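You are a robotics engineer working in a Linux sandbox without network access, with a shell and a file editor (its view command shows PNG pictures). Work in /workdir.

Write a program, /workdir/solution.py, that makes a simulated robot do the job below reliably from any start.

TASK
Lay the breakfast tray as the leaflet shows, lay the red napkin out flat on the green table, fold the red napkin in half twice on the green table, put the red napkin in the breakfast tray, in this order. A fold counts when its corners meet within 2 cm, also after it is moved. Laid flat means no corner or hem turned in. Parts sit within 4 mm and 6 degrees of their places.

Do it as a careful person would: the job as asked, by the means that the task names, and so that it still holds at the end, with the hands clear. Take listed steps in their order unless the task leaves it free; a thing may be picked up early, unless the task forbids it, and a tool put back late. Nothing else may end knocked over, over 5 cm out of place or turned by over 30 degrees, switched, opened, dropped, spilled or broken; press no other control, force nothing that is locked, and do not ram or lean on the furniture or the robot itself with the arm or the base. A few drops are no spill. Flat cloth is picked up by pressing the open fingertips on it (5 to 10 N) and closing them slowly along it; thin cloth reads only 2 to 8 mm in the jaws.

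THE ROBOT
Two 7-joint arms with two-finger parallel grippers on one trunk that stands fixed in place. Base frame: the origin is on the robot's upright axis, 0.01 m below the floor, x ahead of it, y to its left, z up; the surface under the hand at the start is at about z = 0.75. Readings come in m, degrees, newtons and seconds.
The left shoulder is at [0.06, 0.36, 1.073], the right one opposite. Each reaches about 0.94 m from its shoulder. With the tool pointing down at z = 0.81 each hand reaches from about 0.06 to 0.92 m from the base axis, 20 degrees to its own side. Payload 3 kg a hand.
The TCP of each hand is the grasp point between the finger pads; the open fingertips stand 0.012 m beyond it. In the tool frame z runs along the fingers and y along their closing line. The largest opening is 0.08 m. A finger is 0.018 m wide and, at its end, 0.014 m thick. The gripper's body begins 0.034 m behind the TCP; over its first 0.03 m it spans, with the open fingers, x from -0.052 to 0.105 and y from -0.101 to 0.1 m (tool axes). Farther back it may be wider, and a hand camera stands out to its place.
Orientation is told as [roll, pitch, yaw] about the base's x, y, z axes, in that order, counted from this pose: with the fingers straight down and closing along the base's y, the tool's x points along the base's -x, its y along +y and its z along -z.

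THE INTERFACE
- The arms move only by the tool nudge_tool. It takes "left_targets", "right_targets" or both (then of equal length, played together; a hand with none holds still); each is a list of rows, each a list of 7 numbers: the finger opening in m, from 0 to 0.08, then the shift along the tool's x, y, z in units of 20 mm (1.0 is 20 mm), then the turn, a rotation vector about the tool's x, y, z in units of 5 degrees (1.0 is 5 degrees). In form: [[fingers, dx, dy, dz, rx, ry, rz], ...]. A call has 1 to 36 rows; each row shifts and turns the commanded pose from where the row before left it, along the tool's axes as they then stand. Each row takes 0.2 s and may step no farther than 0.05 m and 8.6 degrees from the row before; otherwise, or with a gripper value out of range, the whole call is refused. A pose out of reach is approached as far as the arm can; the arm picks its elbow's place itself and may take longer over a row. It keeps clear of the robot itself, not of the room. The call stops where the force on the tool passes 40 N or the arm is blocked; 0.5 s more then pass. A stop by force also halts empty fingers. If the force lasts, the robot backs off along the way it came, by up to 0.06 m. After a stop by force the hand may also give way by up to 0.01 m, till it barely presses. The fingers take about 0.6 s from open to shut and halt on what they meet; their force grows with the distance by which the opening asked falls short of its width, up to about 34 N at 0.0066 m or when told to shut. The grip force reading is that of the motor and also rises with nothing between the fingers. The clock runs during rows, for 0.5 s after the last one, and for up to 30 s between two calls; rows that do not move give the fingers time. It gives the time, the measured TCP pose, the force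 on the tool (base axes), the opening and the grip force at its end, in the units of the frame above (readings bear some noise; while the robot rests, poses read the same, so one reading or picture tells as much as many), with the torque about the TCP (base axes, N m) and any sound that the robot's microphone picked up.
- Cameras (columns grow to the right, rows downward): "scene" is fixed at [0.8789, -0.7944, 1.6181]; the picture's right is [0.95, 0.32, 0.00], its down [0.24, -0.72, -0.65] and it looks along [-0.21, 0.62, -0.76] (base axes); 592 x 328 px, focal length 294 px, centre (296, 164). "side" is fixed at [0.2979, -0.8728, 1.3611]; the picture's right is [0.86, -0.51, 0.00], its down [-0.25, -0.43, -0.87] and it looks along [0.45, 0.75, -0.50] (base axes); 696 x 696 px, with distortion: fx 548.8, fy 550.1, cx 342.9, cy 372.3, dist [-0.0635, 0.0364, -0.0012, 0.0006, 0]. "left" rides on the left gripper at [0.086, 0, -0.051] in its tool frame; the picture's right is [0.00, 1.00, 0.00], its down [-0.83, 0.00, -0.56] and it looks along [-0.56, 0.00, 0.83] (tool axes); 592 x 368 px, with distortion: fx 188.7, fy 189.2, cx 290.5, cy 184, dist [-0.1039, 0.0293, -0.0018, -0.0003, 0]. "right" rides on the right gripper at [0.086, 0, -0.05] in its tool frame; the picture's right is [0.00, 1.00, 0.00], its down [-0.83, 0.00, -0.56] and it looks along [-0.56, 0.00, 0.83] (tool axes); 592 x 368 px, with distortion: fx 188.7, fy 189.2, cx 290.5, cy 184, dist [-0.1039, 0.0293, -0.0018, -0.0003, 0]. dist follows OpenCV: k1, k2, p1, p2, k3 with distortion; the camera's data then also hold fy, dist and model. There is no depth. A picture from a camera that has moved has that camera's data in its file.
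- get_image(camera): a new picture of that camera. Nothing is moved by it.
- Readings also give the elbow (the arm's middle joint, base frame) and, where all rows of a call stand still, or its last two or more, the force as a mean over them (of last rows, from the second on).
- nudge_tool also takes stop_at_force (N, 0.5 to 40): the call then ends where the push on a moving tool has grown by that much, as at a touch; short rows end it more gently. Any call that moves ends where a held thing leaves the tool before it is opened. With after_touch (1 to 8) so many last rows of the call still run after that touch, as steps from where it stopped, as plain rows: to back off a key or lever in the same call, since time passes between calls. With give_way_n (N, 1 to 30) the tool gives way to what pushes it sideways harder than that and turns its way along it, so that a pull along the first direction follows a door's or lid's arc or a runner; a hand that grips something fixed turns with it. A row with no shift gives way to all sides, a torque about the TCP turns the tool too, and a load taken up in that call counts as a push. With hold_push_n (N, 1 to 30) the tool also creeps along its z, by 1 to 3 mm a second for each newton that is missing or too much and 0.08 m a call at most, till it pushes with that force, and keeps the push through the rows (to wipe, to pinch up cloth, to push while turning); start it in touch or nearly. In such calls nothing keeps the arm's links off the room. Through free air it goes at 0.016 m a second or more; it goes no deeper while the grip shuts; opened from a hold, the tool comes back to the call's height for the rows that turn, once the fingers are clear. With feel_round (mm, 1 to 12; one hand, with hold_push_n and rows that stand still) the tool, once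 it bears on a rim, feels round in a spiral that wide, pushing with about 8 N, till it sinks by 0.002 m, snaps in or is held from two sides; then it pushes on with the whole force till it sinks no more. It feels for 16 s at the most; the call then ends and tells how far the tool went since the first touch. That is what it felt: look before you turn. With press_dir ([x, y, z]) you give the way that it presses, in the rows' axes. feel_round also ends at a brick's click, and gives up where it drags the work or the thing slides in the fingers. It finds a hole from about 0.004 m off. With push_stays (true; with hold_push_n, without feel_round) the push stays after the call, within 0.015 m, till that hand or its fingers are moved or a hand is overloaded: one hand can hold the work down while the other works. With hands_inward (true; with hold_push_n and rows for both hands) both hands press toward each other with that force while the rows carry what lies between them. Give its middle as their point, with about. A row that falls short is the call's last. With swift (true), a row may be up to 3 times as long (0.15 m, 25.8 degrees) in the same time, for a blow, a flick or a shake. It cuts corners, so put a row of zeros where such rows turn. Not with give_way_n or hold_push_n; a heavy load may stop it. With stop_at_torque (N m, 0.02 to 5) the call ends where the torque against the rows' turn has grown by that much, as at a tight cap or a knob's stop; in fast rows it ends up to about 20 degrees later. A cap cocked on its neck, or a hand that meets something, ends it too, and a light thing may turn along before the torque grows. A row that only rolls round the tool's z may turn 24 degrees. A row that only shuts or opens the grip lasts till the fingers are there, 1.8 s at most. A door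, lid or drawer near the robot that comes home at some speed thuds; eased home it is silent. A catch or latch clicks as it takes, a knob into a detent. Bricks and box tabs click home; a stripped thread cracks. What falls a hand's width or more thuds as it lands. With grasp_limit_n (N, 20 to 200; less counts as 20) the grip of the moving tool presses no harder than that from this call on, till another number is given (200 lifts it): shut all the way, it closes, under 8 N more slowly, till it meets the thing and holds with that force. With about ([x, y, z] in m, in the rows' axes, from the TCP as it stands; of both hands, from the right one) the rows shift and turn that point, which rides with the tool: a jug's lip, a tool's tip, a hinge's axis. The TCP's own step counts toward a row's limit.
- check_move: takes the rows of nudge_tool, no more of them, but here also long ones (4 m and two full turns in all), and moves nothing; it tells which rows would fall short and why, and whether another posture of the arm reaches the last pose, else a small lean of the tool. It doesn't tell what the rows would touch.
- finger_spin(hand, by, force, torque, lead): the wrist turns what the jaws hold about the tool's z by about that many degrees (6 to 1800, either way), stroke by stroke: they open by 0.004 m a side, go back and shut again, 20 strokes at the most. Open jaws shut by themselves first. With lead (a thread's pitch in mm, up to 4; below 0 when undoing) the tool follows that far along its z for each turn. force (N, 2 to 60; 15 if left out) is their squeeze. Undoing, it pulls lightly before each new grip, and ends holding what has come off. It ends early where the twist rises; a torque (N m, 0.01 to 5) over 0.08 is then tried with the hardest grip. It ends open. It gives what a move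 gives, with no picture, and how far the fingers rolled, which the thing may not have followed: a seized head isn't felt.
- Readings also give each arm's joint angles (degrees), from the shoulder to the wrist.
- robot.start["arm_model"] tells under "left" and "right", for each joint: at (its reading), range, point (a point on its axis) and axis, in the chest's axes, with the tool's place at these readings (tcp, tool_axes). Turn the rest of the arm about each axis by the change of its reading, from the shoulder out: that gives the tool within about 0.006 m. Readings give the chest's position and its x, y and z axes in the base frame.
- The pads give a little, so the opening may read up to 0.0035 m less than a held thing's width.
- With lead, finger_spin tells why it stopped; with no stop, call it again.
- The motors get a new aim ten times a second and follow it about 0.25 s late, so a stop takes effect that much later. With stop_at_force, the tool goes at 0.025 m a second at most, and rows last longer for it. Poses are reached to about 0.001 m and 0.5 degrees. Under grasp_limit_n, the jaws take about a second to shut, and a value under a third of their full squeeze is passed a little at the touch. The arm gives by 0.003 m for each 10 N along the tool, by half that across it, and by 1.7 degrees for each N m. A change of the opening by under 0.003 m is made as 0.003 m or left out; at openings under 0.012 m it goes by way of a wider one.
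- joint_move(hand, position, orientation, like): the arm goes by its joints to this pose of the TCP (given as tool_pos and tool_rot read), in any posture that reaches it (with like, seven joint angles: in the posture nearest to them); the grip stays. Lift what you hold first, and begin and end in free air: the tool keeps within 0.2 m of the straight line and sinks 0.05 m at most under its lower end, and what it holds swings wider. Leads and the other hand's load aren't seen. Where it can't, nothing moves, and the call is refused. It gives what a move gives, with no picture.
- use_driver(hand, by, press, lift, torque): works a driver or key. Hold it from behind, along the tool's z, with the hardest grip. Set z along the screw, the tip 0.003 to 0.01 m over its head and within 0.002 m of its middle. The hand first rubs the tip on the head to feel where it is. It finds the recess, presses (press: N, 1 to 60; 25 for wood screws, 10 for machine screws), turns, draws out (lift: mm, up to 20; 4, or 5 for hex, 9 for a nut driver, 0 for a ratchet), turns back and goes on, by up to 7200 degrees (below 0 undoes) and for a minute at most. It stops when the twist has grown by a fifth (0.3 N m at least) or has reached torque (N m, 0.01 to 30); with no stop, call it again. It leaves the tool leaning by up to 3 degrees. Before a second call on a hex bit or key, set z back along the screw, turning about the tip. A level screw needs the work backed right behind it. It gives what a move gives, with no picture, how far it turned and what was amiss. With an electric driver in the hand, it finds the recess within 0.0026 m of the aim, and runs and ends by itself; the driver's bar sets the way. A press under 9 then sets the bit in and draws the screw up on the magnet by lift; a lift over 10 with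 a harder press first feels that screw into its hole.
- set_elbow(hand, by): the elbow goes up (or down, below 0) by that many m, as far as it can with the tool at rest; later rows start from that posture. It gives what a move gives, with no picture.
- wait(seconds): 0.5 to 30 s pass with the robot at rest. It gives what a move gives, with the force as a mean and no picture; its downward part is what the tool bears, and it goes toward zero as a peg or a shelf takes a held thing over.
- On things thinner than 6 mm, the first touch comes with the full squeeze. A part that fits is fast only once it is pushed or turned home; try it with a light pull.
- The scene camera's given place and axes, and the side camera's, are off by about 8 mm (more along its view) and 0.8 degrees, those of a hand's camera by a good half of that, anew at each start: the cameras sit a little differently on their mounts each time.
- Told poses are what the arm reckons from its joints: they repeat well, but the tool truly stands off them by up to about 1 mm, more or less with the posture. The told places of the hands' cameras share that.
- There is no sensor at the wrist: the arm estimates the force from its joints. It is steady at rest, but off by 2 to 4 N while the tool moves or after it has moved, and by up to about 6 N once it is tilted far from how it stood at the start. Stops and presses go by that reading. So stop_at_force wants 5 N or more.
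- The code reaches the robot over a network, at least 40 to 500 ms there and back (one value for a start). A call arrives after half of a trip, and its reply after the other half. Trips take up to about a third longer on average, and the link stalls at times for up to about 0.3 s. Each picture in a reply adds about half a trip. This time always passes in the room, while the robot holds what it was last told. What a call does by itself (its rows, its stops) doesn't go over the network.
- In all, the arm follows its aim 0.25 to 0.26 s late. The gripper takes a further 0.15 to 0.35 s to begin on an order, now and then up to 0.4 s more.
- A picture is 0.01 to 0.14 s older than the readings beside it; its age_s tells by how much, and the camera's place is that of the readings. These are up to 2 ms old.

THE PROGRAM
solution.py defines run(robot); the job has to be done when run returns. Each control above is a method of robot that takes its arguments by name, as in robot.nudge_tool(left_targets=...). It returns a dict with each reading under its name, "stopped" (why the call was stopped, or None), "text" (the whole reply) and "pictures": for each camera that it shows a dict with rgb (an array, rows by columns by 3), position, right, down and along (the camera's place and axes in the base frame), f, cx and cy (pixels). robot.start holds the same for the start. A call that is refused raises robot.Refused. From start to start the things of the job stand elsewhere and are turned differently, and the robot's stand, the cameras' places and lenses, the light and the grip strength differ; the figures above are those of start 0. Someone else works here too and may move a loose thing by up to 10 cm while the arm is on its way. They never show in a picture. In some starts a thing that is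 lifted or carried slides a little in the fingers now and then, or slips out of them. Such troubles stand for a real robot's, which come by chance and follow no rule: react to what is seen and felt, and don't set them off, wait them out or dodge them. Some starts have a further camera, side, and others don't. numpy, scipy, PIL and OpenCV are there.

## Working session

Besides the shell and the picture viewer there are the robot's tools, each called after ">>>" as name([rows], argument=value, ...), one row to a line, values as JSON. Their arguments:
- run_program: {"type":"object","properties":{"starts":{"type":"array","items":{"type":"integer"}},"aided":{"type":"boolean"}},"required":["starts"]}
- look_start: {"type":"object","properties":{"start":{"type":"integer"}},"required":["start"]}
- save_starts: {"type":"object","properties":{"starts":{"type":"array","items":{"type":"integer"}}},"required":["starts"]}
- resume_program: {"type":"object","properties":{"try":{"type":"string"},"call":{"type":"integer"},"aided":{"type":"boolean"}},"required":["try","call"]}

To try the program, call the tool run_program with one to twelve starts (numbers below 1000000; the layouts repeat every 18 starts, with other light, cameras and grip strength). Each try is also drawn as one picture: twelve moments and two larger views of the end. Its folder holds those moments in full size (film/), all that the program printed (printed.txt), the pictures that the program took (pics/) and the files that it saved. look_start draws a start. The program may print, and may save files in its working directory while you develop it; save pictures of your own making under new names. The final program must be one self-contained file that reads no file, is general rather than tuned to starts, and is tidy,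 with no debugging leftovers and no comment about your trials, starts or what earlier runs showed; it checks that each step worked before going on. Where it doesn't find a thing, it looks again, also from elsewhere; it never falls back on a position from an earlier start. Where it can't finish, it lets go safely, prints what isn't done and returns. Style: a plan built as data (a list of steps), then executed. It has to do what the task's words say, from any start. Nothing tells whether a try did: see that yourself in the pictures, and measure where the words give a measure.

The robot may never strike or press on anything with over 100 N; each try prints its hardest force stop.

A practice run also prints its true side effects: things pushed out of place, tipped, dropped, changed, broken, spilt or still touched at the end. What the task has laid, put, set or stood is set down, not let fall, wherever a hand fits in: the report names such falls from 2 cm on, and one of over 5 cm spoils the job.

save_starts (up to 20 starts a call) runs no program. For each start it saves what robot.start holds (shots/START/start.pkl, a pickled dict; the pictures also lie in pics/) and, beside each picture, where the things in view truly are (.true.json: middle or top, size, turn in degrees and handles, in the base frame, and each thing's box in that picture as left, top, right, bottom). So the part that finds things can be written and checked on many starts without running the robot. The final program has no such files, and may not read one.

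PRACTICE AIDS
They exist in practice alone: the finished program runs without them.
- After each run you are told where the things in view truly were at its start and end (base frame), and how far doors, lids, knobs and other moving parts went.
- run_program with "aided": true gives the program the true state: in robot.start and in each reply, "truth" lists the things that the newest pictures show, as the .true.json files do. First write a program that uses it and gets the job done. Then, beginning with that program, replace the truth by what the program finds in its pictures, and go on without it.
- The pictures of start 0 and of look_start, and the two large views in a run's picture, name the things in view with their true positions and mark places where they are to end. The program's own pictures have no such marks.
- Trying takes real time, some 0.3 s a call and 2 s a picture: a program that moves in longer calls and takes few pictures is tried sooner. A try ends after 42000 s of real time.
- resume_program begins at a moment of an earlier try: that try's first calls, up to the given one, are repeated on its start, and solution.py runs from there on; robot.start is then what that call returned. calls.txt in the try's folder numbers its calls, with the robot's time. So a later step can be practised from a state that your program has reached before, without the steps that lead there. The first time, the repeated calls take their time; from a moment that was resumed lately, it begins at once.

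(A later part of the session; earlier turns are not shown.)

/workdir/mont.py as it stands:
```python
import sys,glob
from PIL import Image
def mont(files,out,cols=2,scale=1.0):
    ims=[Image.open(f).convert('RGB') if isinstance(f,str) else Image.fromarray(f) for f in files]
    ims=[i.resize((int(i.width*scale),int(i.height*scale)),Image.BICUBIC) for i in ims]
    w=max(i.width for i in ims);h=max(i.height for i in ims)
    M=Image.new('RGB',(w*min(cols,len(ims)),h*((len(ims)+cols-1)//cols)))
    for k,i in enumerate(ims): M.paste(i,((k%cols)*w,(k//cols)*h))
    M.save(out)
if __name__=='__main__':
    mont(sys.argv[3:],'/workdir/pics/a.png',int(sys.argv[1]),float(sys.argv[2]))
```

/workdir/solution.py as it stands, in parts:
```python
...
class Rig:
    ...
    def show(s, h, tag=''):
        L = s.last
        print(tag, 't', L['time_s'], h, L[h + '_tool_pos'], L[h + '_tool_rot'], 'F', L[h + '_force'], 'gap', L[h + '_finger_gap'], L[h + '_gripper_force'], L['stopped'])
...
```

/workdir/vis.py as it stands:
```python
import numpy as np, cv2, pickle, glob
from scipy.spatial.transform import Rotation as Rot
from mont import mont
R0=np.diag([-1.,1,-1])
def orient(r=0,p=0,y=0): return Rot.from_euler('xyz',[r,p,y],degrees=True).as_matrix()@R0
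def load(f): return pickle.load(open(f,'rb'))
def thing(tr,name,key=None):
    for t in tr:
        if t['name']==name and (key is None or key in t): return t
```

View /workdir/pics/a.png

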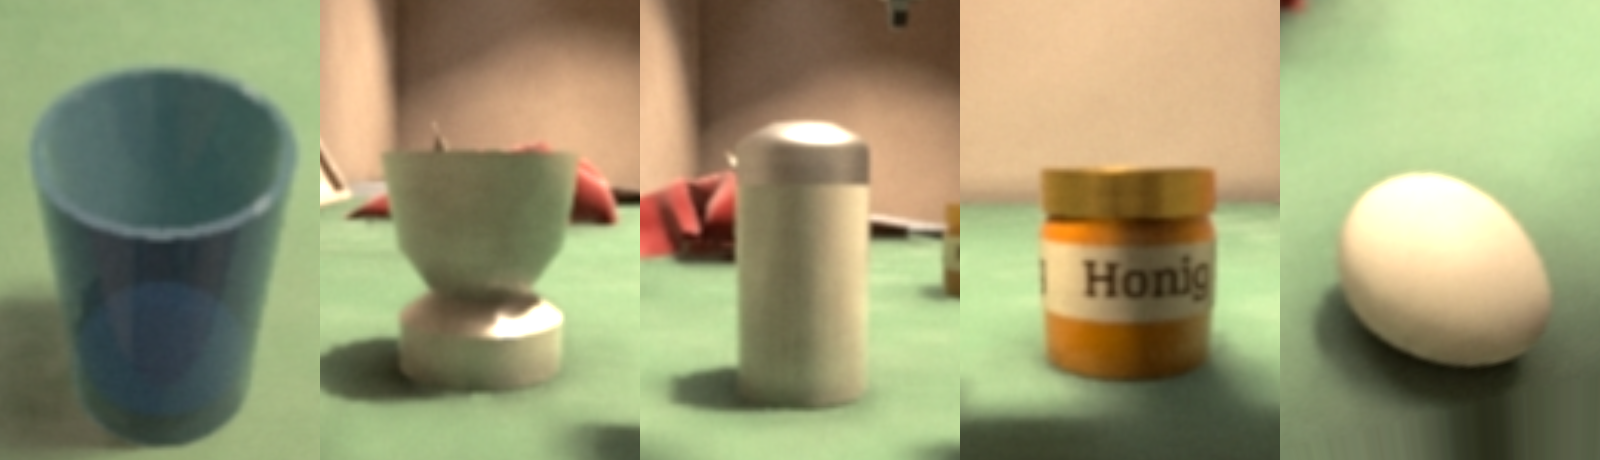

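```bash
mkdir -p /workdir/src && cd /workdir && cat > src/10_base.py <<'E'
"""Lay the breakfast tray, then spread the napkin, fold it twice and put it in the tray.

The job is the list PLAN at the end of this file. Lengths are in metres and angles in degrees.
A tool pose is [x, y, z, roll, pitch, yaw] as the robot reads it; a frame is a 4 x 4 matrix.
"""
from collections import namedtuple
from itertools import combinations, product

import cv2
import numpy as np
from scipy import ndimage
from scipy.optimize import least_squares, linear_sum_assignment
from scipy.spatial.transform import Rotation

HANDS = ("left", "right")
UP = np.array([0.0, 0.0, 1.0])


class Setback(Exception):
    """An attempt did not work out; the step may be tried again."""


# ---------------------------------------------------------------- geometry

def norm(v):
    return np.linalg.norm(v, axis=-1)


def unit(v):
    return v / np.maximum(norm(v), 1e-12)[..., None]


def heading(angle):
    """The level unit vector that points that many degrees left of the base's x."""
    return np.array([np.cos(np.radians(angle)), np.sin(np.radians(angle)), 0.0])


def bearing(v):
    return np.degrees(np.arctan2(v[1], v[0]))


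def wrapped(angle, middle=0.0, period=360.0):
    return (angle - middle + period / 2) % period - period / 2 + middle


def angle_between(a, b):
    return np.degrees(np.arccos(np.clip(np.sum(unit(a) * unit(b), -1), -1, 1)))


def frame(rotation, origin):
    result = np.eye(4)
    result[:3, :3], result[:3, 3] = rotation, origin
    return result


def level_frame(origin, yaw=0.0, tilt=0.0):
    """A frame whose z leans by tilt toward the heading yaw."""
    return frame(Rotation.from_euler("yz", [tilt, yaw], degrees=True).as_matrix(), origin)


def shifted(start, by):
    """The frame moved by by[:3] and turned about its own origin by the rotation vector by[3:]."""
    turn = cv2.Rodrigues(np.radians(np.asarray(by[3:6], float)))[0]
    return frame(turn @ start[:3, :3], start[:3, 3] + by[:3])


def inverse(f):
    return frame(f[:3, :3].T, -f[:3, :3].T @ f[:3, 3])


def placed(f, points):
    return np.asarray(points, float) @ f[:3, :3].T + f[:3, 3]


def pose(position, yaw=0.0, lean=0.0, roll=0.0):
    """A tool pose. A positive lean tips the hand about its closing line, camera side up."""
    return np.array([*position, roll, lean, yaw], float)


def raised(p, by):
    result = np.array(p, float)
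    result[2] += by
    return result


def at_height(p, z):
    return raised(p, z - p[2])


POINTING_DOWN = np.diag([-1.0, 1.0, -1.0])


def tool_frame(p):
    return frame(Rotation.from_euler("xyz", p[3:], degrees=True).as_matrix() @ POINTING_DOWN, p[:3])


def tool_pose(f):
    return np.r_[f[:3, 3], Rotation.from_matrix(f[:3, :3] @ POINTING_DOWN).as_euler("xyz", degrees=True)]


def box(xs, ys, zs, spacing=1.0):
    """A lattice of points that fills the box with these ranges."""
    axes = [np.linspace(a, b, int(abs(b - a) / spacing) + 2) for a, b in (xs, ys, zs)]
    return np.array(list(product(*axes)))


def circle(radius, z, count):
    """Points and counter-clockwise tangents of a level circle round the z axis."""
    a = np.linspace(0, 2 * np.pi, count, endpoint=False)
    return (np.c_[radius * np.cos(a), radius * np.sin(a), np.full(count, z)],
            np.c_[-np.sin(a), np.cos(a), np.zeros(count)])


E
cat > src/20_shapes.py <<'E'
# ---------------------------------------------------------------- shapes of the things

# An outline is what edges a shape shows to an eye: points, tangents (the inside lies to their
# left) and for each the change of colour on the way out; a cue of zeros stands for any change.
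Outline = namedtuple("Outline", "points tangents cues")
ANY_CHANGE, BRIGHTER, GREENER = (0.0, 0.0, 0.0), (0.33, 0.33, 0.33), (-0.62, 1.0, 0.0)

FINGERTIP = 0.012
OPEN = 0.08
PAD_EDGES = 0.001 * np.array([
    [[9.3, 49.1, 9.2], [9.3, 38.8, 9.0]], [[9.2, 49.2, -6.0], [9.2, 49.4, 8.9]],
    [[-8.9, 40.0, -5.5], [-8.9, 49.3, -5.5]], [[-8.0, 40.1, 0.7], [-9.0, 40.0, -5.7]],
    [[-5.9, 39.8, 11.3], [-7.8, 39.8, 7.6]]])

TRAY_HALF = np.array([0.158, 0.124])
TRAY_TOP, TRAY_FLOOR = 0.018, 0.006
TRAY_BED, TRAY_BED_HALF = np.array([-0.034, 0.0, TRAY_FLOOR]), 0.118
WELLS = [(0.121, 0.080, 0.0265), (0.121, 0.020, 0.0215), (0.121, -0.036, 0.0225), (0.121, -0.088, 0.0175)]


def joined(pieces):
    """One outline from (points, tangents, cue) pieces."""
    return Outline(*(np.concatenate([np.broadcast_to(piece[k], piece[0].shape) for piece in pieces])
                     for k in range(3)))


def pad_outline(eye):
    """The black pads of the fully open fingers, in the tool's frame."""
    pieces = []
    for (a, b), side in product(PAD_EDGES, (1, -1)):
        mirror = np.array([1, side, 1])
        pieces.append((np.linspace(a, b, 9)[2:-2] * mirror, unit(b - a) * mirror * side, BRIGHTER))
    return joined(pieces)


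def tray_border(eye):
    pieces = []
    for out in map(heading, (0, 90, 180, 270)):
        along = np.cross(UP, out)
        depth, half = abs(out[:2]) @ TRAY_HALF, abs(along[:2]) @ TRAY_HALF - 0.01
        middle = out * depth + UP * (0.0 if eye @ out > depth else TRAY_TOP)
        pieces.append((np.linspace(middle - along * half, middle + along * half, 32), along, GREENER))
    return joined(pieces)


def well_rims(eye):
    rims = [(circle(radius, TRAY_TOP, 28), [x, y, 0]) for x, y, radius in WELLS]
    return joined([(points + middle, tangents, BRIGHTER) for (points, tangents), middle in rims])


def tray_outline(eye):
    return joined([tray_border(eye), well_rims(eye)])


class Part:
    """A round part. Its frame has the origin at half height and z along the axis."""

    def __init__(self, name, colour, pieces, grip_height, lying, rim=True):
        """pieces: convex stretches of the profile as (radius, height) in mm; lying: (tilt, height)."""
        pieces = [0.001 * np.array(piece, float) for piece in pieces]
        self.name, self.colour, self.lying, self.rim = name, colour, lying, rim
        self.profile = np.concatenate(pieces)
        self.radius, self.height = self.profile.max(axis=0)
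        self.grip = grip_height - self.height / 2
        self.skins = [np.concatenate([circle(r, z - self.height / 2, 60)[0] for r, z in piece])
                      for piece in pieces]
        self.skin = np.concatenate(self.skins)[::5]

    def width_at(self, z):
        return 2 * np.interp(z + self.height / 2, self.profile[:, 1], self.profile[:, 0])

    def outline(self, eye):
        sight = unit(-eye)
        across = unit(np.cross(sight, [0.36, 0.48, 0.8]))
        plane = np.array([across, np.cross(across, sight)]).T

        def flat(points):
            return (1000 * (points - eye) @ plane / ((points - eye) @ sight)[:, None]).astype(np.float32)

        hulls = [skin[cv2.convexHull(flat(skin), returnPoints=False)[:, 0]] for skin in self.skins]
        pieces = []
        for hull in hulls:
            loop = np.vstack([hull, hull[:1]])
            run = np.r_[0, np.cumsum(norm(np.diff(flat(loop), axis=0)))]
            at = np.interp(np.linspace(0, run[-1], 56 // len(hulls), endpoint=False), run, range(len(loop)))
            k = at.astype(int)
            steps = loop[k + 1] - loop[k]
            points = loop[k] + steps * (at - k)[:, None]
            shown = np.ones(len(points), bool)
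            for other in (flat(h) for h in hulls if h is not hull):
                shown &= [cv2.pointPolygonTest(other, p.tolist(), False) < 0 for p in flat(points)]
            pieces.append((points[shown], unit(steps[shown]), ANY_CHANGE))
        if self.rim and eye[2] > self.height / 2:
            pieces.append((*circle(self.profile[-1, 0], self.height / 2, 32), ANY_CHANGE))
        return joined(pieces)


EGG_PROFILE = [(20.6 * np.sin(a) * (1 + 0.12 * np.cos(a)), 28.5 * (1 - np.cos(a)))
               for a in np.linspace(0, np.pi, 31)]
GLASS = Part("juice glass", "blue", [[(25, 0), (28, 82)]], 0.064, (88, 0.0265))
CUP = Part("egg cup", "white", [[(20, 0), (20, 13), (12, 18)], [(12, 18), (20, 30), (23.5, 52)]],
           0.043, (86, 0.0217))
JAR = Part("honey jar", "gold", [[(21, 0), (21, 46)]], 0.036, (90, 0.021))
SHAKER = Part("salt shaker", "white", [[(16, 0), (16, 58), (10, 63), (4, 64)]], 0.046, (90, 0.016), rim=False)
EGG = Part("egg", "white", [EGG_PROFILE], 0.027, (92, 0.020), rim=False)
PARTS = (GLASS, CUP, JAR, SHAKER, EGG)
EGG_IN_REST = 0.036


E
cat > src/30_view.py <<'E'
# ---------------------------------------------------------------- pictures

class Mount:
    """Where a hand's camera is said to sit in the tool's frame, and how far off that it is."""

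    def __init__(self, told):
        self.told, self.error = told, np.zeros(6)


def camera_frame(picture):
    axes = np.array([picture["right"], picture["down"], picture["along"]], float).T
    return frame(Rotation.from_matrix(axes).as_matrix(), picture["position"])


def sample(image, pixels):
    """The image's values at these (column, row) places, interpolated."""
    flat = np.clip(pixels, -9, 9999).astype(np.float32).reshape(-1, 2)
    grid = np.resize(flat, (len(flat) // 512 + 1, 512, 2))
    values = cv2.remap(image, grid, None, cv2.INTER_LINEAR, borderMode=cv2.BORDER_REPLICATE)
    return values.reshape(-1, *image.shape[2:])[:len(flat)].reshape(pixels.shape[:-1] + image.shape[2:])


class View:
    """One picture with its camera, its edges and its colours."""

    def __init__(self, picture, mount=None, gap=OPEN):
        self.rgb = np.asarray(picture["rgb"], np.float32)
        self.told, self.mount, self.gap = camera_frame(picture), mount, gap
        self.focal = np.array([picture["f"], picture.get("fy", picture["f"])], float)
        self.centre = np.array([picture["cx"], picture["cy"]], float) - 0.5
        self.dist = np.array(picture.get("dist", np.zeros(5)), float)
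        self.find_edges()
        self.find_colours()
        self.settle()

    def find_edges(self):
        r, g, b = cv2.split(np.log(cv2.GaussianBlur(self.rgb, (0, 0), 0.8) + 15))
        tones = cv2.merge([(r + g + b) / 3, 2 * (r - g), 2 * (b - g)])
        self.slopes = [cv2.Sobel(tones, cv2.CV_32F, dx, 1 - dx, scale=0.125) for dx in (1, 0)]

    def find_colours(self):
        """Redness and blueness are counted from the table's green, which takes out the cast."""
        r, g, b = cv2.split(np.log(cv2.GaussianBlur(self.rgb, (0, 0), 0.7) + 4))
        table = (g - r > 0.1) & (g - b > 0.15)
        usual = [np.median(c[table]) for c in (r - g, b - g)] if table.sum() > 500 else [-0.24, -0.3]
        self.tint = cv2.merge([r - g - np.float32(usual[0]), b - g - np.float32(usual[1])])

    def settle(self):
        """Take up the mount's present error: place the camera and mask the hand in its picture."""
        self.frame = self.told
        hidden = np.ones(self.rgb.shape[:2], np.uint8)
        hidden[1:-1, 1:-1] = 0
        if self.mount:
            self.frame = self.told @ shifted(np.eye(4), self.mount.error)
            self.tool = self.told @ inverse(self.mount.told)
            half = self.gap / 2
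            pad = box((-0.0095, 0.0095), (half, half + 0.014), (-0.007, FINGERTIP))
            shank = np.vstack([box((-0.01, 0.01), (half + 0.008, half + 0.016), (-0.007, -0.005)),
                               box((-0.011, 0.011), (half + 0.012, half + 0.036), (-0.04, -0.024))])
            shapes = [points * [1, side, 1] for points in (pad, shank) for side in (1, -1)]
            shapes += [box((-0.014, 0.014), (y, y + 0.02), (-0.06, -0.034)) for y in np.arange(-0.11, 0.1, 0.02)]
            for points in shapes:
                pixels = np.round(self.project(placed(self.tool, points))).astype(np.int32)
                cv2.fillConvexPoly(hidden, cv2.convexHull(pixels), 1)
        self.clear = 1 - cv2.dilate(hidden, np.ones((5, 5), np.uint8)).astype(np.float32)
        self.eye = self.frame[:3, 3]

    def pixels(self, points):
        """Where points given in the camera's own frame show."""
        depth = np.maximum(points[..., 2], 1e-3)
        x, y = points[..., 0] / depth, points[..., 1] / depth
        k1, k2, p1, p2, k3 = self.dist
        r = np.minimum(x * x + y * y, 9.0)
        scale = 1 + r * (k1 + r * (k2 + r * k3))
        return np.stack([x * scale + 2 * p1 * x * y + p2 * (r + 2 * x * x),
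                         y * scale + 2 * p2 * x * y + p1 * (r + 2 * y * y)], -1) * self.focal + self.centre

    def project(self, points):
        return self.pixels(placed(inverse(self.frame), points))

    def shows(self, pixels):
        return sample(self.clear, pixels) > 0.99

    def colours(self, points):
        """For each colour, which of the points show in it; under "seen", which show at all."""
        pixels = self.project(points)
        seen = self.shows(pixels)
        red, blue = np.moveaxis(sample(self.tint, pixels), -1, 0)
        cloth = (red > 0.5) & (blue > 0.12 - 0.4 * (red - 0.9))
        tests = {"seen": seen, "red": cloth,
                 "green": (red < 0.2) & (abs(blue) < 0.19),
                 "blue": (blue > 0.15) & (red < blue - 0.05),
                 "gold": (red > 0.2) & (blue < -0.4),
                 "wood": (red > 0.5) & (blue < 0.1) & ~cloth,
                 "white": (red > 0.12) & (red < 0.6) & (blue > -0.15) & (blue < red + 0.05)}
        return {name: test & seen for name, test in tests.items()}

    def trace(self, points, tangents):
        """Pixels and outward normals of an outline given in the camera's frame."""
        pixels = self.pixels(points)
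        along = unit(self.pixels(points + 0.0005 * tangents) - pixels)
        return pixels, np.stack([-along[..., 1], along[..., 0]], -1)

    def support(self, shape, where, shifts=np.zeros((1, 3))):
        """How much of the shape's outline lies on edges, and how much of it shows, for each shift."""
        outline = shape(placed(inverse(where), self.eye))
        to_camera = inverse(self.frame)
        points = placed(to_camera, placed(where, outline.points) + shifts[:, None])
        pixels, out = self.trace(points, outline.tangents @ (to_camera @ where)[:3, :3].T)
        gx, gy = (sample(slope, pixels) for slope in self.slopes)
        across = norm(gx * out[..., :1] + gy * out[..., 1:])
        along = norm(gx * out[..., 1:] - gy * out[..., :1])
        shown = self.shows(pixels)
        strength = np.maximum(across - 2 * along, 0) / (across + 0.04)
        return (strength * shown).mean(axis=1), shown.mean(axis=1)

    def match(self, outline, to_camera, reach):
        """The strongest edge within reach pixels of each outline point: place, normal and weight."""
        pixels, out = self.trace(placed(to_camera, outline.points), outline.tangents @ to_camera[:3, :3].T)
        steps = np.arange(-reach - 3, reach + 3.01, 0.5)
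        line = pixels[:, None] + out[:, None] * steps[:, None]
        sideways = out[:, None, ::-1] * [1, -1]
        profile = np.mean([sample(self.rgb, line + k * sideways) for k in (-1.5, -0.5, 0.5, 1.5)], axis=0)
        slope = 2 * ndimage.gaussian_filter1d(profile, 1.5, axis=1, order=1)[:, 5:-5]
        strength = np.where(outline.cues.any(axis=1)[:, None], np.sum(slope * outline.cues[:, None], -1),
                            norm(slope))
        rows, k = np.arange(len(pixels)), strength[:, 1:-1].argmax(axis=1) + 1
        before, peak, after = (strength[rows, k + i] for i in (-1, 0, 1))
        found = (peak > np.maximum(before, after)) & (peak > 1.5)
        offset = steps[5:-5][k] + found * 0.25 * (before - after) / np.minimum(before - 2 * peak + after, -1e-6)
        return pixels + out * offset[:, None], out, found * np.minimum(peak / 6, 1)


def support(views, shape, where, shifts=np.zeros((1, 3))):
    """The share of the shape's outline that lies on edges in these views, for each shift."""
    on_edges, shown = np.sum([view.support(shape, where, shifts) for view in views], axis=0)
    return on_edges / np.maximum(shown, 0.6)


def fit(terms, spread, reaches):
    """The numbers, each about its spread from zero, that bring outlines onto the pictures' edges.

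    A term is (view, shape, to_camera), where to_camera(numbers) is the shape's frame in the camera's.
    """
    spread = np.asarray(spread, float)
    numbers = np.zeros(len(spread))
    for reach in reaches:
        matches = []
        for view, shape, to_camera in terms:
            where = to_camera(numbers * spread)
            outline = shape(inverse(where)[:3, 3])
            edges, out, weight = view.match(outline, where, reach)
            use = (weight > 0) & (view.shows(edges) | (shape is pad_outline))
            matches.append((view, to_camera, outline.points[use], edges[use], out[use] * weight[use, None]))
        soft = max(reach / 6, 0.5)

        def misses(x):
            miss = np.concatenate([np.sum((view.pixels(placed(to_camera(x * spread), points)) - edges) * out, 1)
                                   for view, to_camera, points, edges, out in matches])
            return np.r_[np.sign(miss) * soft * np.sqrt(np.log1p((miss / soft) ** 2)), x]

        numbers = least_squares(misses, numbers, diff_step=None, ftol=1e-4, xtol=1e-4, max_nfev=15).x
    return numbers * spread


def refined(views, shape, where, spread, reaches=(3, 2)):
    """The frame near where in which the shape fits the views best."""
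    terms = [(view, shape, lambda x, back=inverse(view.frame): back @ shifted(where, x)) for view in views]
    return shifted(where, fit(terms, spread, reaches))


E
cat > build.sh <<'E'
#!/bin/sh
# build.sh [extra dev files]: concatenates src/*.py (+ dev files) into solution.py
cd /workdir && cat src/*.py "$@" > solution.py && cp solution.py lib.py && python3 -m py_compile solution.py
E
chmod +x build.sh; ./build.sh
cat > tv1.py <<'E'
from lib import *
from vis import load,thing,glob,mont
import time
np.set_printoptions(precision=2,suppress=True,linewidth=170)
ims=[]
for s in (0,1,5,6,13,15):
    st=load(f'shots/{s}/start.pkl')
    for h in HANDS:
        m=Mount(inverse(tool_frame(np.r_[st[h+'_tool_pos'],st[h+'_tool_rot']]))@camera_frame(st['pictures'][h]))
        V=[View(load(f),m) for f in sorted(glob.glob(f'runs/005_start{s}/snap*{h}*'))[:3]]
        v=V[0]
        u,w=np.meshgrid(np.arange(592),np.arange(368));v.project=lambda p:p
        C=v.colours(np.stack([u,w],-1));im=np.zeros((368,592,3),np.uint8)+60
        for k,c in dict(green=(0,120,0),white=(255,255,255),wood=(140,80,20),gold=(255,220,0),blue=(0,0,255),red=(255,0,0)).items(): im[C[k]]=c
        im[~C['seen']]=v.rgb[~C['seen']]
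        ims.append(im)
mont(ims,'pics/a.png',3,1)
E
python3 tv1.py
```

```text
(no output)
```

View /workdir/pics/a.png

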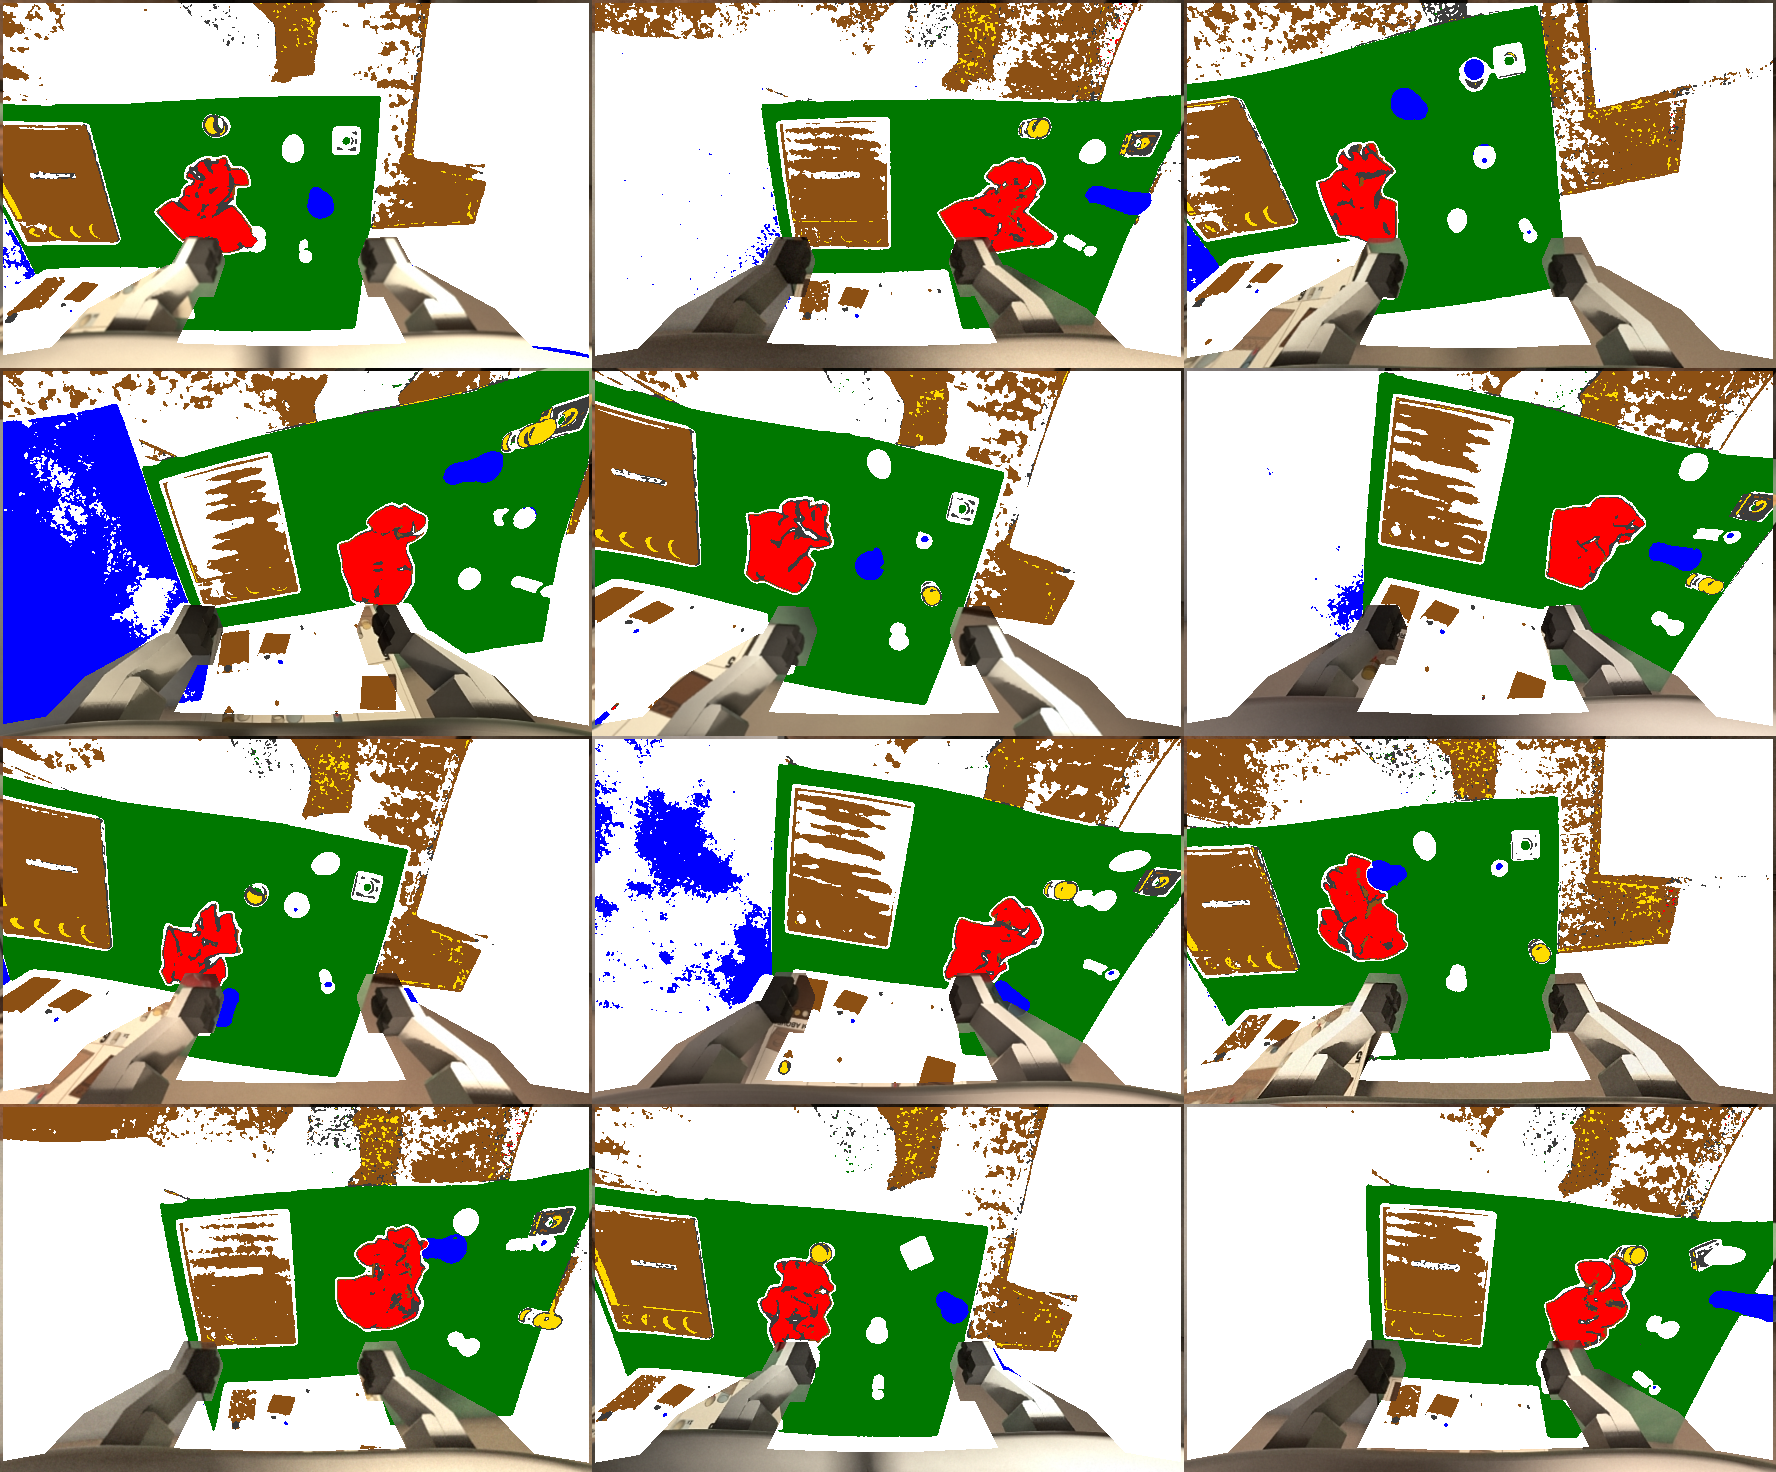

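```bash
cd /workdir && python3 - <<'E'
s=open('src/30_view.py').read()
s=s.replace("cloth = (red > 0.5) & (blue > 0.12 - 0.4 * (red - 0.9))","cloth = (red > 0.5) & (blue > 0.14 - 0.6 * np.maximum(red - 0.8, 0))")
s=s.replace('"wood": (red > 0.5) & (blue < 0.1) & ~cloth,','"wood": (red > 0.45) & (blue < 0.14) & ~cloth,')
s=s.replace("box((-0.011, 0.011), (half + 0.012, half + 0.036), (-0.04, -0.024))","box((-0.011, 0.011), (half + 0.004, half + 0.028), (-0.04, -0.028))")
open('src/30_view.py','w').write(s)
E
cat > src/40_world.py <<'E'
# ---------------------------------------------------------------- finding things

class Chart:
    """A level grid of cells with, for each colour, the number of views that show it there."""

    def __init__(self, views, where, half, cell):
        self.frame, self.half, self.cell = where, np.asarray(half, float), cell
        cells = np.indices(np.round(2 * self.half / cell).astype(int) + 1)
        self.points = self.point(np.moveaxis(cells, 0, -1))
        colours = [view.colours(self.points) for view in views]
        self.count = {name: np.sum([c[name] for c in colours], axis=0) for name in colours[0]}
        self.bare = self.count["green"] > 0
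        self.covered = ~self.bare & (self.count["seen"] > 0)
        self.cloth = self.covered & (2 * self.count["red"] > self.count["seen"])

    def point(self, cells):
        flat = np.asarray(cells, float) * self.cell - self.half
        return placed(self.frame, np.concatenate([flat, np.zeros_like(flat[..., :1])], -1))

    def read(self, layer, points, outside=0):
        cells = np.round((placed(inverse(self.frame), points)[..., :2] + self.half) / self.cell).astype(int)
        inside = np.clip(cells, 0, np.array(layer.shape) - 1)
        return np.where((inside == cells).all(-1), layer[inside[..., 0], inside[..., 1]], outside)

    def distance_to(self, mask):
        return ndimage.distance_transform_edt(~mask) * self.cell if mask.any() else np.ones(mask.shape)

    def opened(self, mask, radius):
        """The mask without whatever is narrower than twice the radius."""
        return mask & (self.distance_to(self.distance_to(~mask) > radius) <= radius + self.cell)

    def rectangle(self, mask):
        """The smallest rectangle round the mask: its frame, x along the short side, and half sizes."""
        corners = self.point(cv2.boxPoints(cv2.minAreaRect(np.argwhere(mask).astype(np.float32))))
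        short, long = sorted(np.diff(corners[:3], axis=0), key=norm)
        return level_frame(corners.mean(axis=0), wrapped(bearing(short), 0, 180)), norm([short, long]) / 2


def patches(mask):
    """The connected patches of a mask, the largest first."""
    labels, _ = ndimage.label(mask)
    sizes = np.bincount(labels.ravel())[1:]
    return [labels == k + 1 for k in np.argsort(-sizes)[:24]]


def square_of_shifts(reach, step):
    ticks = np.arange(-reach, reach + step / 2, step)
    return np.array(list(product(ticks, ticks, [0.0])))


def best_shift(views, shape, where, shifts):
    scores = support(views, shape, where, shifts)
    return scores.max(), shifted(where, np.r_[shifts[scores.argmax()], 0, 0, 0])


MOUNT_SPREAD = [0.006] * 3 + [0.5] * 3


def pad_term(view, error):
    return view, pad_outline, lambda x: inverse(view.mount.told @ shifted(np.eye(4), error(x)))


def calibrate_on_pads(views):
    """Find how far a hand's camera sits off its told place from where it shows the open fingers."""
    mount, outline = views[0].mount, pad_outline(None)
    errors = box(*[(-0.016, 0.016)] * 3, 0.0013)
    back = inverse(mount.told)
    pixels, out = views[0].trace(placed(back, outline.points) - errors[:, None], outline.tangents @ back[:3, :3].T)
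    light = np.log(np.max([view.rgb.mean(axis=2) for view in views], axis=0) + 10)
    contrast = np.minimum(sample(light, pixels + 2.5 * out) - sample(light, pixels - 2.5 * out), 0.5)
    rough = np.r_[errors[contrast.mean(axis=1).argmax()], 0, 0, 0]
    mount.error = rough + fit([pad_term(view, lambda x: rough + x) for view in views], MOUNT_SPREAD, (4, 2))
    for view in views:
        view.settle()


def calibrate_on_tray(views, tray):
    """Refine both cameras' mounts and the tray's frame together; gives the latter."""
    mounts = list({id(view.mount): view.mount for view in views}.values())
    terms = []
    for view in views:
        def error(x, mount=view.mount):
            return mount.error + x[6:].reshape(-1, 6)[mounts.index(mount)]

        def to_camera(x, view=view, error=error):
            return inverse(view.told @ shifted(np.eye(4), error(x))) @ shifted(tray, x)

        terms += [pad_term(view, error), (view, tray_outline, to_camera)]
    found = fit(terms, [0.01, 0.01, 0.01, 0, 0, 2] + MOUNT_SPREAD * len(mounts), (5, 2.5))
    for mount, change in zip(mounts, found[6:].reshape(-1, 6)):
        mount.error = mount.error + change
    for view in views:
        view.settle()
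    return shifted(tray, found)


def find_table(views, height):
    """The green table's frame and half sizes."""
    chart = Chart(views, level_frame([0.7, 0, height]), (0.7, 1.0), 0.005)
    green = patches(chart.opened(chart.bare, 0.008))
    if not green or green[0].sum() * chart.cell ** 2 < 0.1:
        raise Setback("the green table is not in view")
    return chart.rectangle(green[0])


def find_tray(views, chart):
    """The tray's frame: on the table under its middle, x toward the wells."""
    found = patches(chart.opened(chart.covered & ~chart.cloth, 0.03))
    if not found:
        raise Setback("the tray is not in view")
    crosswise, _ = chart.rectangle(max(found, key=lambda patch: (chart.count["wood"][patch] > 0).sum()))
    shifts = np.vstack([square_of_shifts(0.018, 0.003) + UP * z for z in np.arange(-0.03, 0.031, 0.01)])
    _, tray = max((best_shift(views, tray_border, crosswise @ level_frame([0, 0, 0], 90 + turn), shifts)
                   for turn in (-2, 0, 2)), key=lambda result: result[0])
    tray = refined(views, tray_border, tray, [0.02, 0.02, 0.02, 0, 0, 3], (6, 3))
    tray = max((tray, tray @ level_frame([0, 0, 0], 180)), key=lambda f: support(views, well_rims, f)[0])
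    if support(views, tray_border, tray)[0] < 0.3:
        raise Setback("the tray is not in view")
    return tray


def on_surface(part, point, direction=None):
    """The frame of a part that stands on this point or, given its top's direction, lies there."""
    if direction is None:
        return level_frame(point + UP * part.height / 2)
    return level_frame(point + UP * part.lying[1], direction, part.lying[0])


def likeness(views, part, where):
    """How well edges and colour agree with the part being in this frame, from 0 to 1."""
    colours = [view.colours(placed(where, 0.7 * part.skin)) for view in views]
    seen = sum((c["seen"] & ~c["red"]).sum() for c in colours)
    share = sum(c[part.colour].sum() for c in colours) / max(seen, 0.3 * len(part.skin))
    return support(views, part.outline, where)[0] * min(1.0, 0.3 + 2 * share)


def best_lie(views, part, spots, fallen=False):
    """The likeliest frame of the part with its middle over one of the spots, and its likeness."""
    middle = spots.mean(axis=0)
    lies = [level_frame(middle + UP * EGG_IN_REST) if part is EGG else on_surface(part, middle)]
    if part is EGG or fallen:
        lies += [on_surface(part, middle, direction) for direction in range(0, 360, 20)]
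    tried = [best_shift(views, part.outline, lie, spots - middle) for lie in lies]
    results = []
    for _, where in tried[:1] + sorted(tried[1:], key=lambda result: -result[0])[:2]:
        where = refined(views, part.outline, where, [0.004, 0.004, 0, 0, 0, 15], (2,))
        results.append((likeness(views, part, where), where))
    return max(results, key=lambda result: result[0])


def find_parts(views, chart, area, parts, fallen=False):
    """The frames of those of the parts that show within this area of the chart."""
    found = [chart.points[patch] for patch in patches(chart.opened(area & chart.covered & ~chart.cloth, 0.007))]
    found = [spots for spots in found if len(spots) * chart.cell ** 2 < 0.015]
    if not found or not parts:
        return {}
    results = [[best_lie(views, part, spots, fallen) for spots in found] for part in parts]
    scores = np.array([[score for score, _ in row] for row in results])
    return {parts[i]: results[i][k][1] for i, k in zip(*linear_sum_assignment(-scores)) if scores[i, k] > 0.33}


E
./build.sh
cat > tv2.py <<'E'
import lib
from lib import *
from vis import load,thing,glob,mont
import time,pickle
np.set_printoptions(precision=2,suppress=True,linewidth=170)
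B=load('ba.pkl')
names=['blue juice glass', 'white egg cup', 'small honey jar', 'salt shaker', 'white egg']
lsa=lib.linear_sum_assignment
def spy(s):
    r=lsa(s);S=-s
    print('  score',S[r],'rival part',np.array([np.delete(S[:,k],i).max() for i,k in zip(*r)]),'rival blob',np.array([np.delete(S[i],k).max() for i,k in zip(*r)]));return r
lib.linear_sum_assignment=spy
def err(f,t):
    e=(f[:3,3]-t['centre'])*1e3
    return np.r_[e,wrapped(bearing(f[:3,2])-t['yaw']+90)].round(1) if t['tilt']>45 else e.round(1)
for s in (0,1,5,6,13,15):
    st=load(f'shots/{s}/start.pkl');M={};t0=time.time()
    for h in HANDS: M[h]=Mount(inverse(tool_frame(np.r_[st[h+'_tool_pos'],st[h+'_tool_rot']]))@camera_frame(st['pictures'][h]))
    D=[load(f) for f in sorted(glob.glob(f'runs/005_start{s}/snap*'))]
    V=[View(d,M[d['cam']]) for d in D]
    S={h:View(st['pictures'][h],M[h]) for h in HANDS};t0=time.time()
    calibrate_on_pads([S['right'],V[0]]);calibrate_on_pads([S['left'],V[1]]);t1=time.time()
    sc=[1e3]*3+[1]*3
    e0=M['right'].error*sc
    tb,half=find_table(V[:2],0.745);ch=Chart(V[:2],tb,half-0.01,0.003);tray=find_tray(V[:2],ch);t2=time.time()
    tray=calibrate_on_tray([V[0],V[1],V[2],V[6]],tray);t3=time.time()
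    print(s,e0,M['right'].error*sc,np.r_[B[s][:3]*1e3,np.degrees(B[s][3:6])],'tray',(tray[:3,3]-B[s][6:9])*1e3)
    for v in V:v.settle()
    tb,half=find_table(V[:2],tray[2,3]);ch=Chart(V[:2],tb,half,0.003)
    P=find_parts(V[:2],ch,np.ones_like(ch.bare),PARTS);t4=time.time()
    print('  table',(tb[:3,3]-thing(D[0]['truth'],'green table')['top'])*1e3,half*1e3,np.diff([t0,t1,t2,t3,t4]))
    print('  ',*[err(P[p],thing(D[1]['truth'],n)) if p in P else None for p,n in zip(PARTS,names)])
    out=[]
    for i in range(6):
        p=PARTS[min(i,4)];t=thing(D[9+i]['truth'],names[min(i,4)])
        sco,f=best_lie([V[9+i]],p,at_height(t['centre'],tray[2,3])+square_of_shifts(0.01,0.0015)+[.002,.003,0]);out+=[round(sco,2),err(f,t)]
    print('  ',*out)
    if s==6: print([ (d['read']['time_s'],d['read']['left_tool_pos'],thing(d['truth'],names[1])['centre'][0]) for d in D if thing(d['truth'],names[1])])
E
OMP_NUM_THREADS=1 python3 tv2.py
```

```text
0 [ 1.53  1.2  -3.57 -0.02 -0.14  0.03] [ 1.69  0.83 -3.45 -0.24 -0.23  0.04] [ 1.56  0.84 -3.25 -0.25 -0.2   0.04] tray [-0.08 -0.09  0.25]
  score [0.53 0.24 0.61 0.22 0.59] rival part [0.09 0.25 0.23 0.19 0.26] rival blob [0.07 0.26 0.1  0.23 0.25]
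  table [-2.5  -4.   -0.74] [352.5 495. ] [0.4  0.21 0.11 1.34]
   [ 0.3  0.2 -0.7] None [ 0.3 -0.8 -0.7] None [-0.2  0.4 -0.7 -1.3]
   0.67 [ 0.9  0.3 -0.7] 0.39 [ 0.6 -0.  -0.7] 0.6 [-0.1  0.7 -0.7] 0.57 [ 0.3 -1.2 -0.7] 0.57 [-0.7  0.5 -0.7  3.5] 0.57 [-1.5  0.2 -0.7  4.3]
1 [-2.83  6.2   7.27  0.06  0.14  0.13] [-3.34  5.82  7.48 -0.22  0.39  0.06] [-3.01  5.89  7.76 -0.15  0.32  0.12] tray [ 0.34 -0.22  0.28]
  score [0.59 0.2  0.42 0.28 0.65] rival part [0.1  0.27 0.29 0.26 0.25] rival blob [0.12 0.19 0.17 0.27 0.29]
  table [-24.9   -7.28  -0.91] [377.36 493.25] [0.23 0.18 0.11 1.6 ]
   [-0.4  0.2 -0.9] None [-0.2 -2.1 -0.9] None [ 0.1  0.3  0.1 -3.4]
   0.7 [ 0.7 -0.2 -0.9] 0.61 [ 0.6  0.1 -0.9] 0.6 [ 0.5  0.5 -0.9] 0.53 [ 0.9 -1.  -0.9] 0.55 [-0.1  1.1  0.1  4.5] 0.52 [-0.4  0.8  0.1  1.9]
5 [ 1.65  2.46 -4.52  0.04 -0.02  0.32] [ 1.76  2.2  -4.43 -0.12 -0.08  0.3 ] [ 1.92  2.25 -4.61 -0.11 -0.13  0.31] tray [ 0.01  0.09 -0.15]
  score [0.52 0.51 0.58 0.27 0.61] rival part [0.08 0.27 0.25 0.26 0.2 ] rival blob [0.08 0.25 0.11 0.27 0.27]
  table [-9.2   0.45  0.73] [361.41 493.79] [0.21 0.18 0.14 1.77]
   [2.2 0.6 0.7] [ 3.6 -0.4  0.7] [ 1.6 -1.   0.7] None [1.8 2.2 0.7 5.9]
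   0.69 [ 1.2 -0.3  0.7] 0.68 [ 0.9 -0.9  0.7] 0.66 [ 0.6 -0.3  0.7] 0.57 [ 1.5 -1.   0.7] 0.6 [ 1.4  0.8  0.7 -4.4] 0.6 [ 0.9  0.   0.7 -3.3]
6 [ 5.69  3.01  2.52 -0.    0.09  0.43] [ 6.29  2.03  3.09 -0.68 -0.18  0.58] [ 5.77  1.45  3.62 -0.77 -0.1   0.59] tray [-0.49  0.15  0.52]
  score [0.47 0.57 0.6  0.23 0.58] rival part [0.09 0.31 0.28 0.27 0.32] rival blob [0.06 0.25 0.12 0.32 0.31]
  table [-31.27   2.86   0.79] [385.86 492.98] [0.24 0.19 0.13 1.15]
   [ 0.2 -1.6  0.8] [ 1.3 -1.2  0.8] [ 0.8 -1.1  0.8] None [ 0.8 -0.5  0.8  2.5]
   0.59 [-0.6 -0.9  0.8] 0.63 [ 5.1  2.3 -0.2] 0.67 [ 0.2 -1.1  0.8] 0.54 [ 0.5 -1.9  0.8] 0.58 [ 1.1 -1.   0.8 -2.6] 0.51 [-0.7 -0.8  0.8 -3.5]
[(2.0, [0.5597, 0.1389, 1.096], 0.561), (2.0, [0.5597, 0.1389, 1.096], 0.561), (5.3, [0.5602, 0.2395, 0.9565], 0.561), (5.3, [0.5602, 0.2395, 0.9565], 0.561), (8.0, [0.5605, 0.0582, 0.9555], 0.561), (8.0, [0.5605, 0.0582, 0.9555], 0.561), (11.5, [0.5604, 0.0585, 0.9555], 0.561), (13.4, [0.5608, 0.0587, 0.9554], 0.561), (16.6, [0.5606, 0.0586, 0.9559], 0.561), (21.8, [0.7352, 0.013, 0.8564], 0.561), (24.0, [0.5615, 0.1486, 0.8553], 0.5), (26.3, [0.5408, 0.0622, 0.8554], 0.473), (28.7, [0.7458, 0.218, 0.8566], 0.473), (31.2, [0.4765, 0.2067, 0.8546], 0.473), (34.7, [0.4772, 0.2076, 0.8353], 0.473)]
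13 [ 0.69 -1.41 -3.19 -0.03 -0.28 -0.32] [ 0.13 -1.45 -3.2  -0.05 -0.05 -0.48] [ 0.11 -2.05 -2.73 -0.09 -0.12 -0.53] tray [-0.16  0.27  0.69]
  score [0.43 0.2  0.52 0.25 0.61] rival part [0.13 0.25 0.24 0.2  0.21] rival blob [0.06 0.21 0.09 0.21 0.25]
  table [-2.03 -3.19  0.53] [354.61 494.31] [0.2  0.17 0.08 1.47]
   [-0.2  1.1  0.5] None [ 0.7 -0.4  0.5] None [ 0.9 -0.2  0.5 -5. ]
   0.65 [-0.3 -0.1  0.5] 0.61 [-0.   0.3  0.5] 0.59 [-0.8 -0.6  0.5] 0.39 [ 0.4 -0.7  0.5] 0.51 [0.  0.1 0.5 0.6] 0.47 [-0.3  0.4  0.5 -1.6]
15 [ 5.57 -0.53 -1.74  0.19 -0.23  0.14] [ 6.63 -0.6  -1.65  0.13 -0.67  0.35] [ 6.83 -0.98 -0.74  0.15 -0.6   0.43] tray [ 0.21 -0.61  1.04]
  score [0.56 0.41 0.53 0.42 0.42] rival part [0.1  0.24 0.18 0.2  0.32] rival blob [0.08 0.22 0.1  0.32 0.24]
  table [-1.53  0.52  0.29] [352.08 496.82] [0.22 0.17 0.1  1.31]
   [ 0.6 -0.7  0.3] [3.2 0.5 0.3] [0.5 0.3 0.3] [1.9 1.3 0.3] [-1.1  1.5  0.3]
   0.72 [ 0.6 -0.7  0.3] 0.69 [ 0.3 -0.3  0.3] 0.62 [0.3 0.2 0.3] 0.5 [ 0.9 -0.5  0.3] 0.48 [-0.7  0.7  0.3] 0.53 [0.1 1.2 0.3]
```

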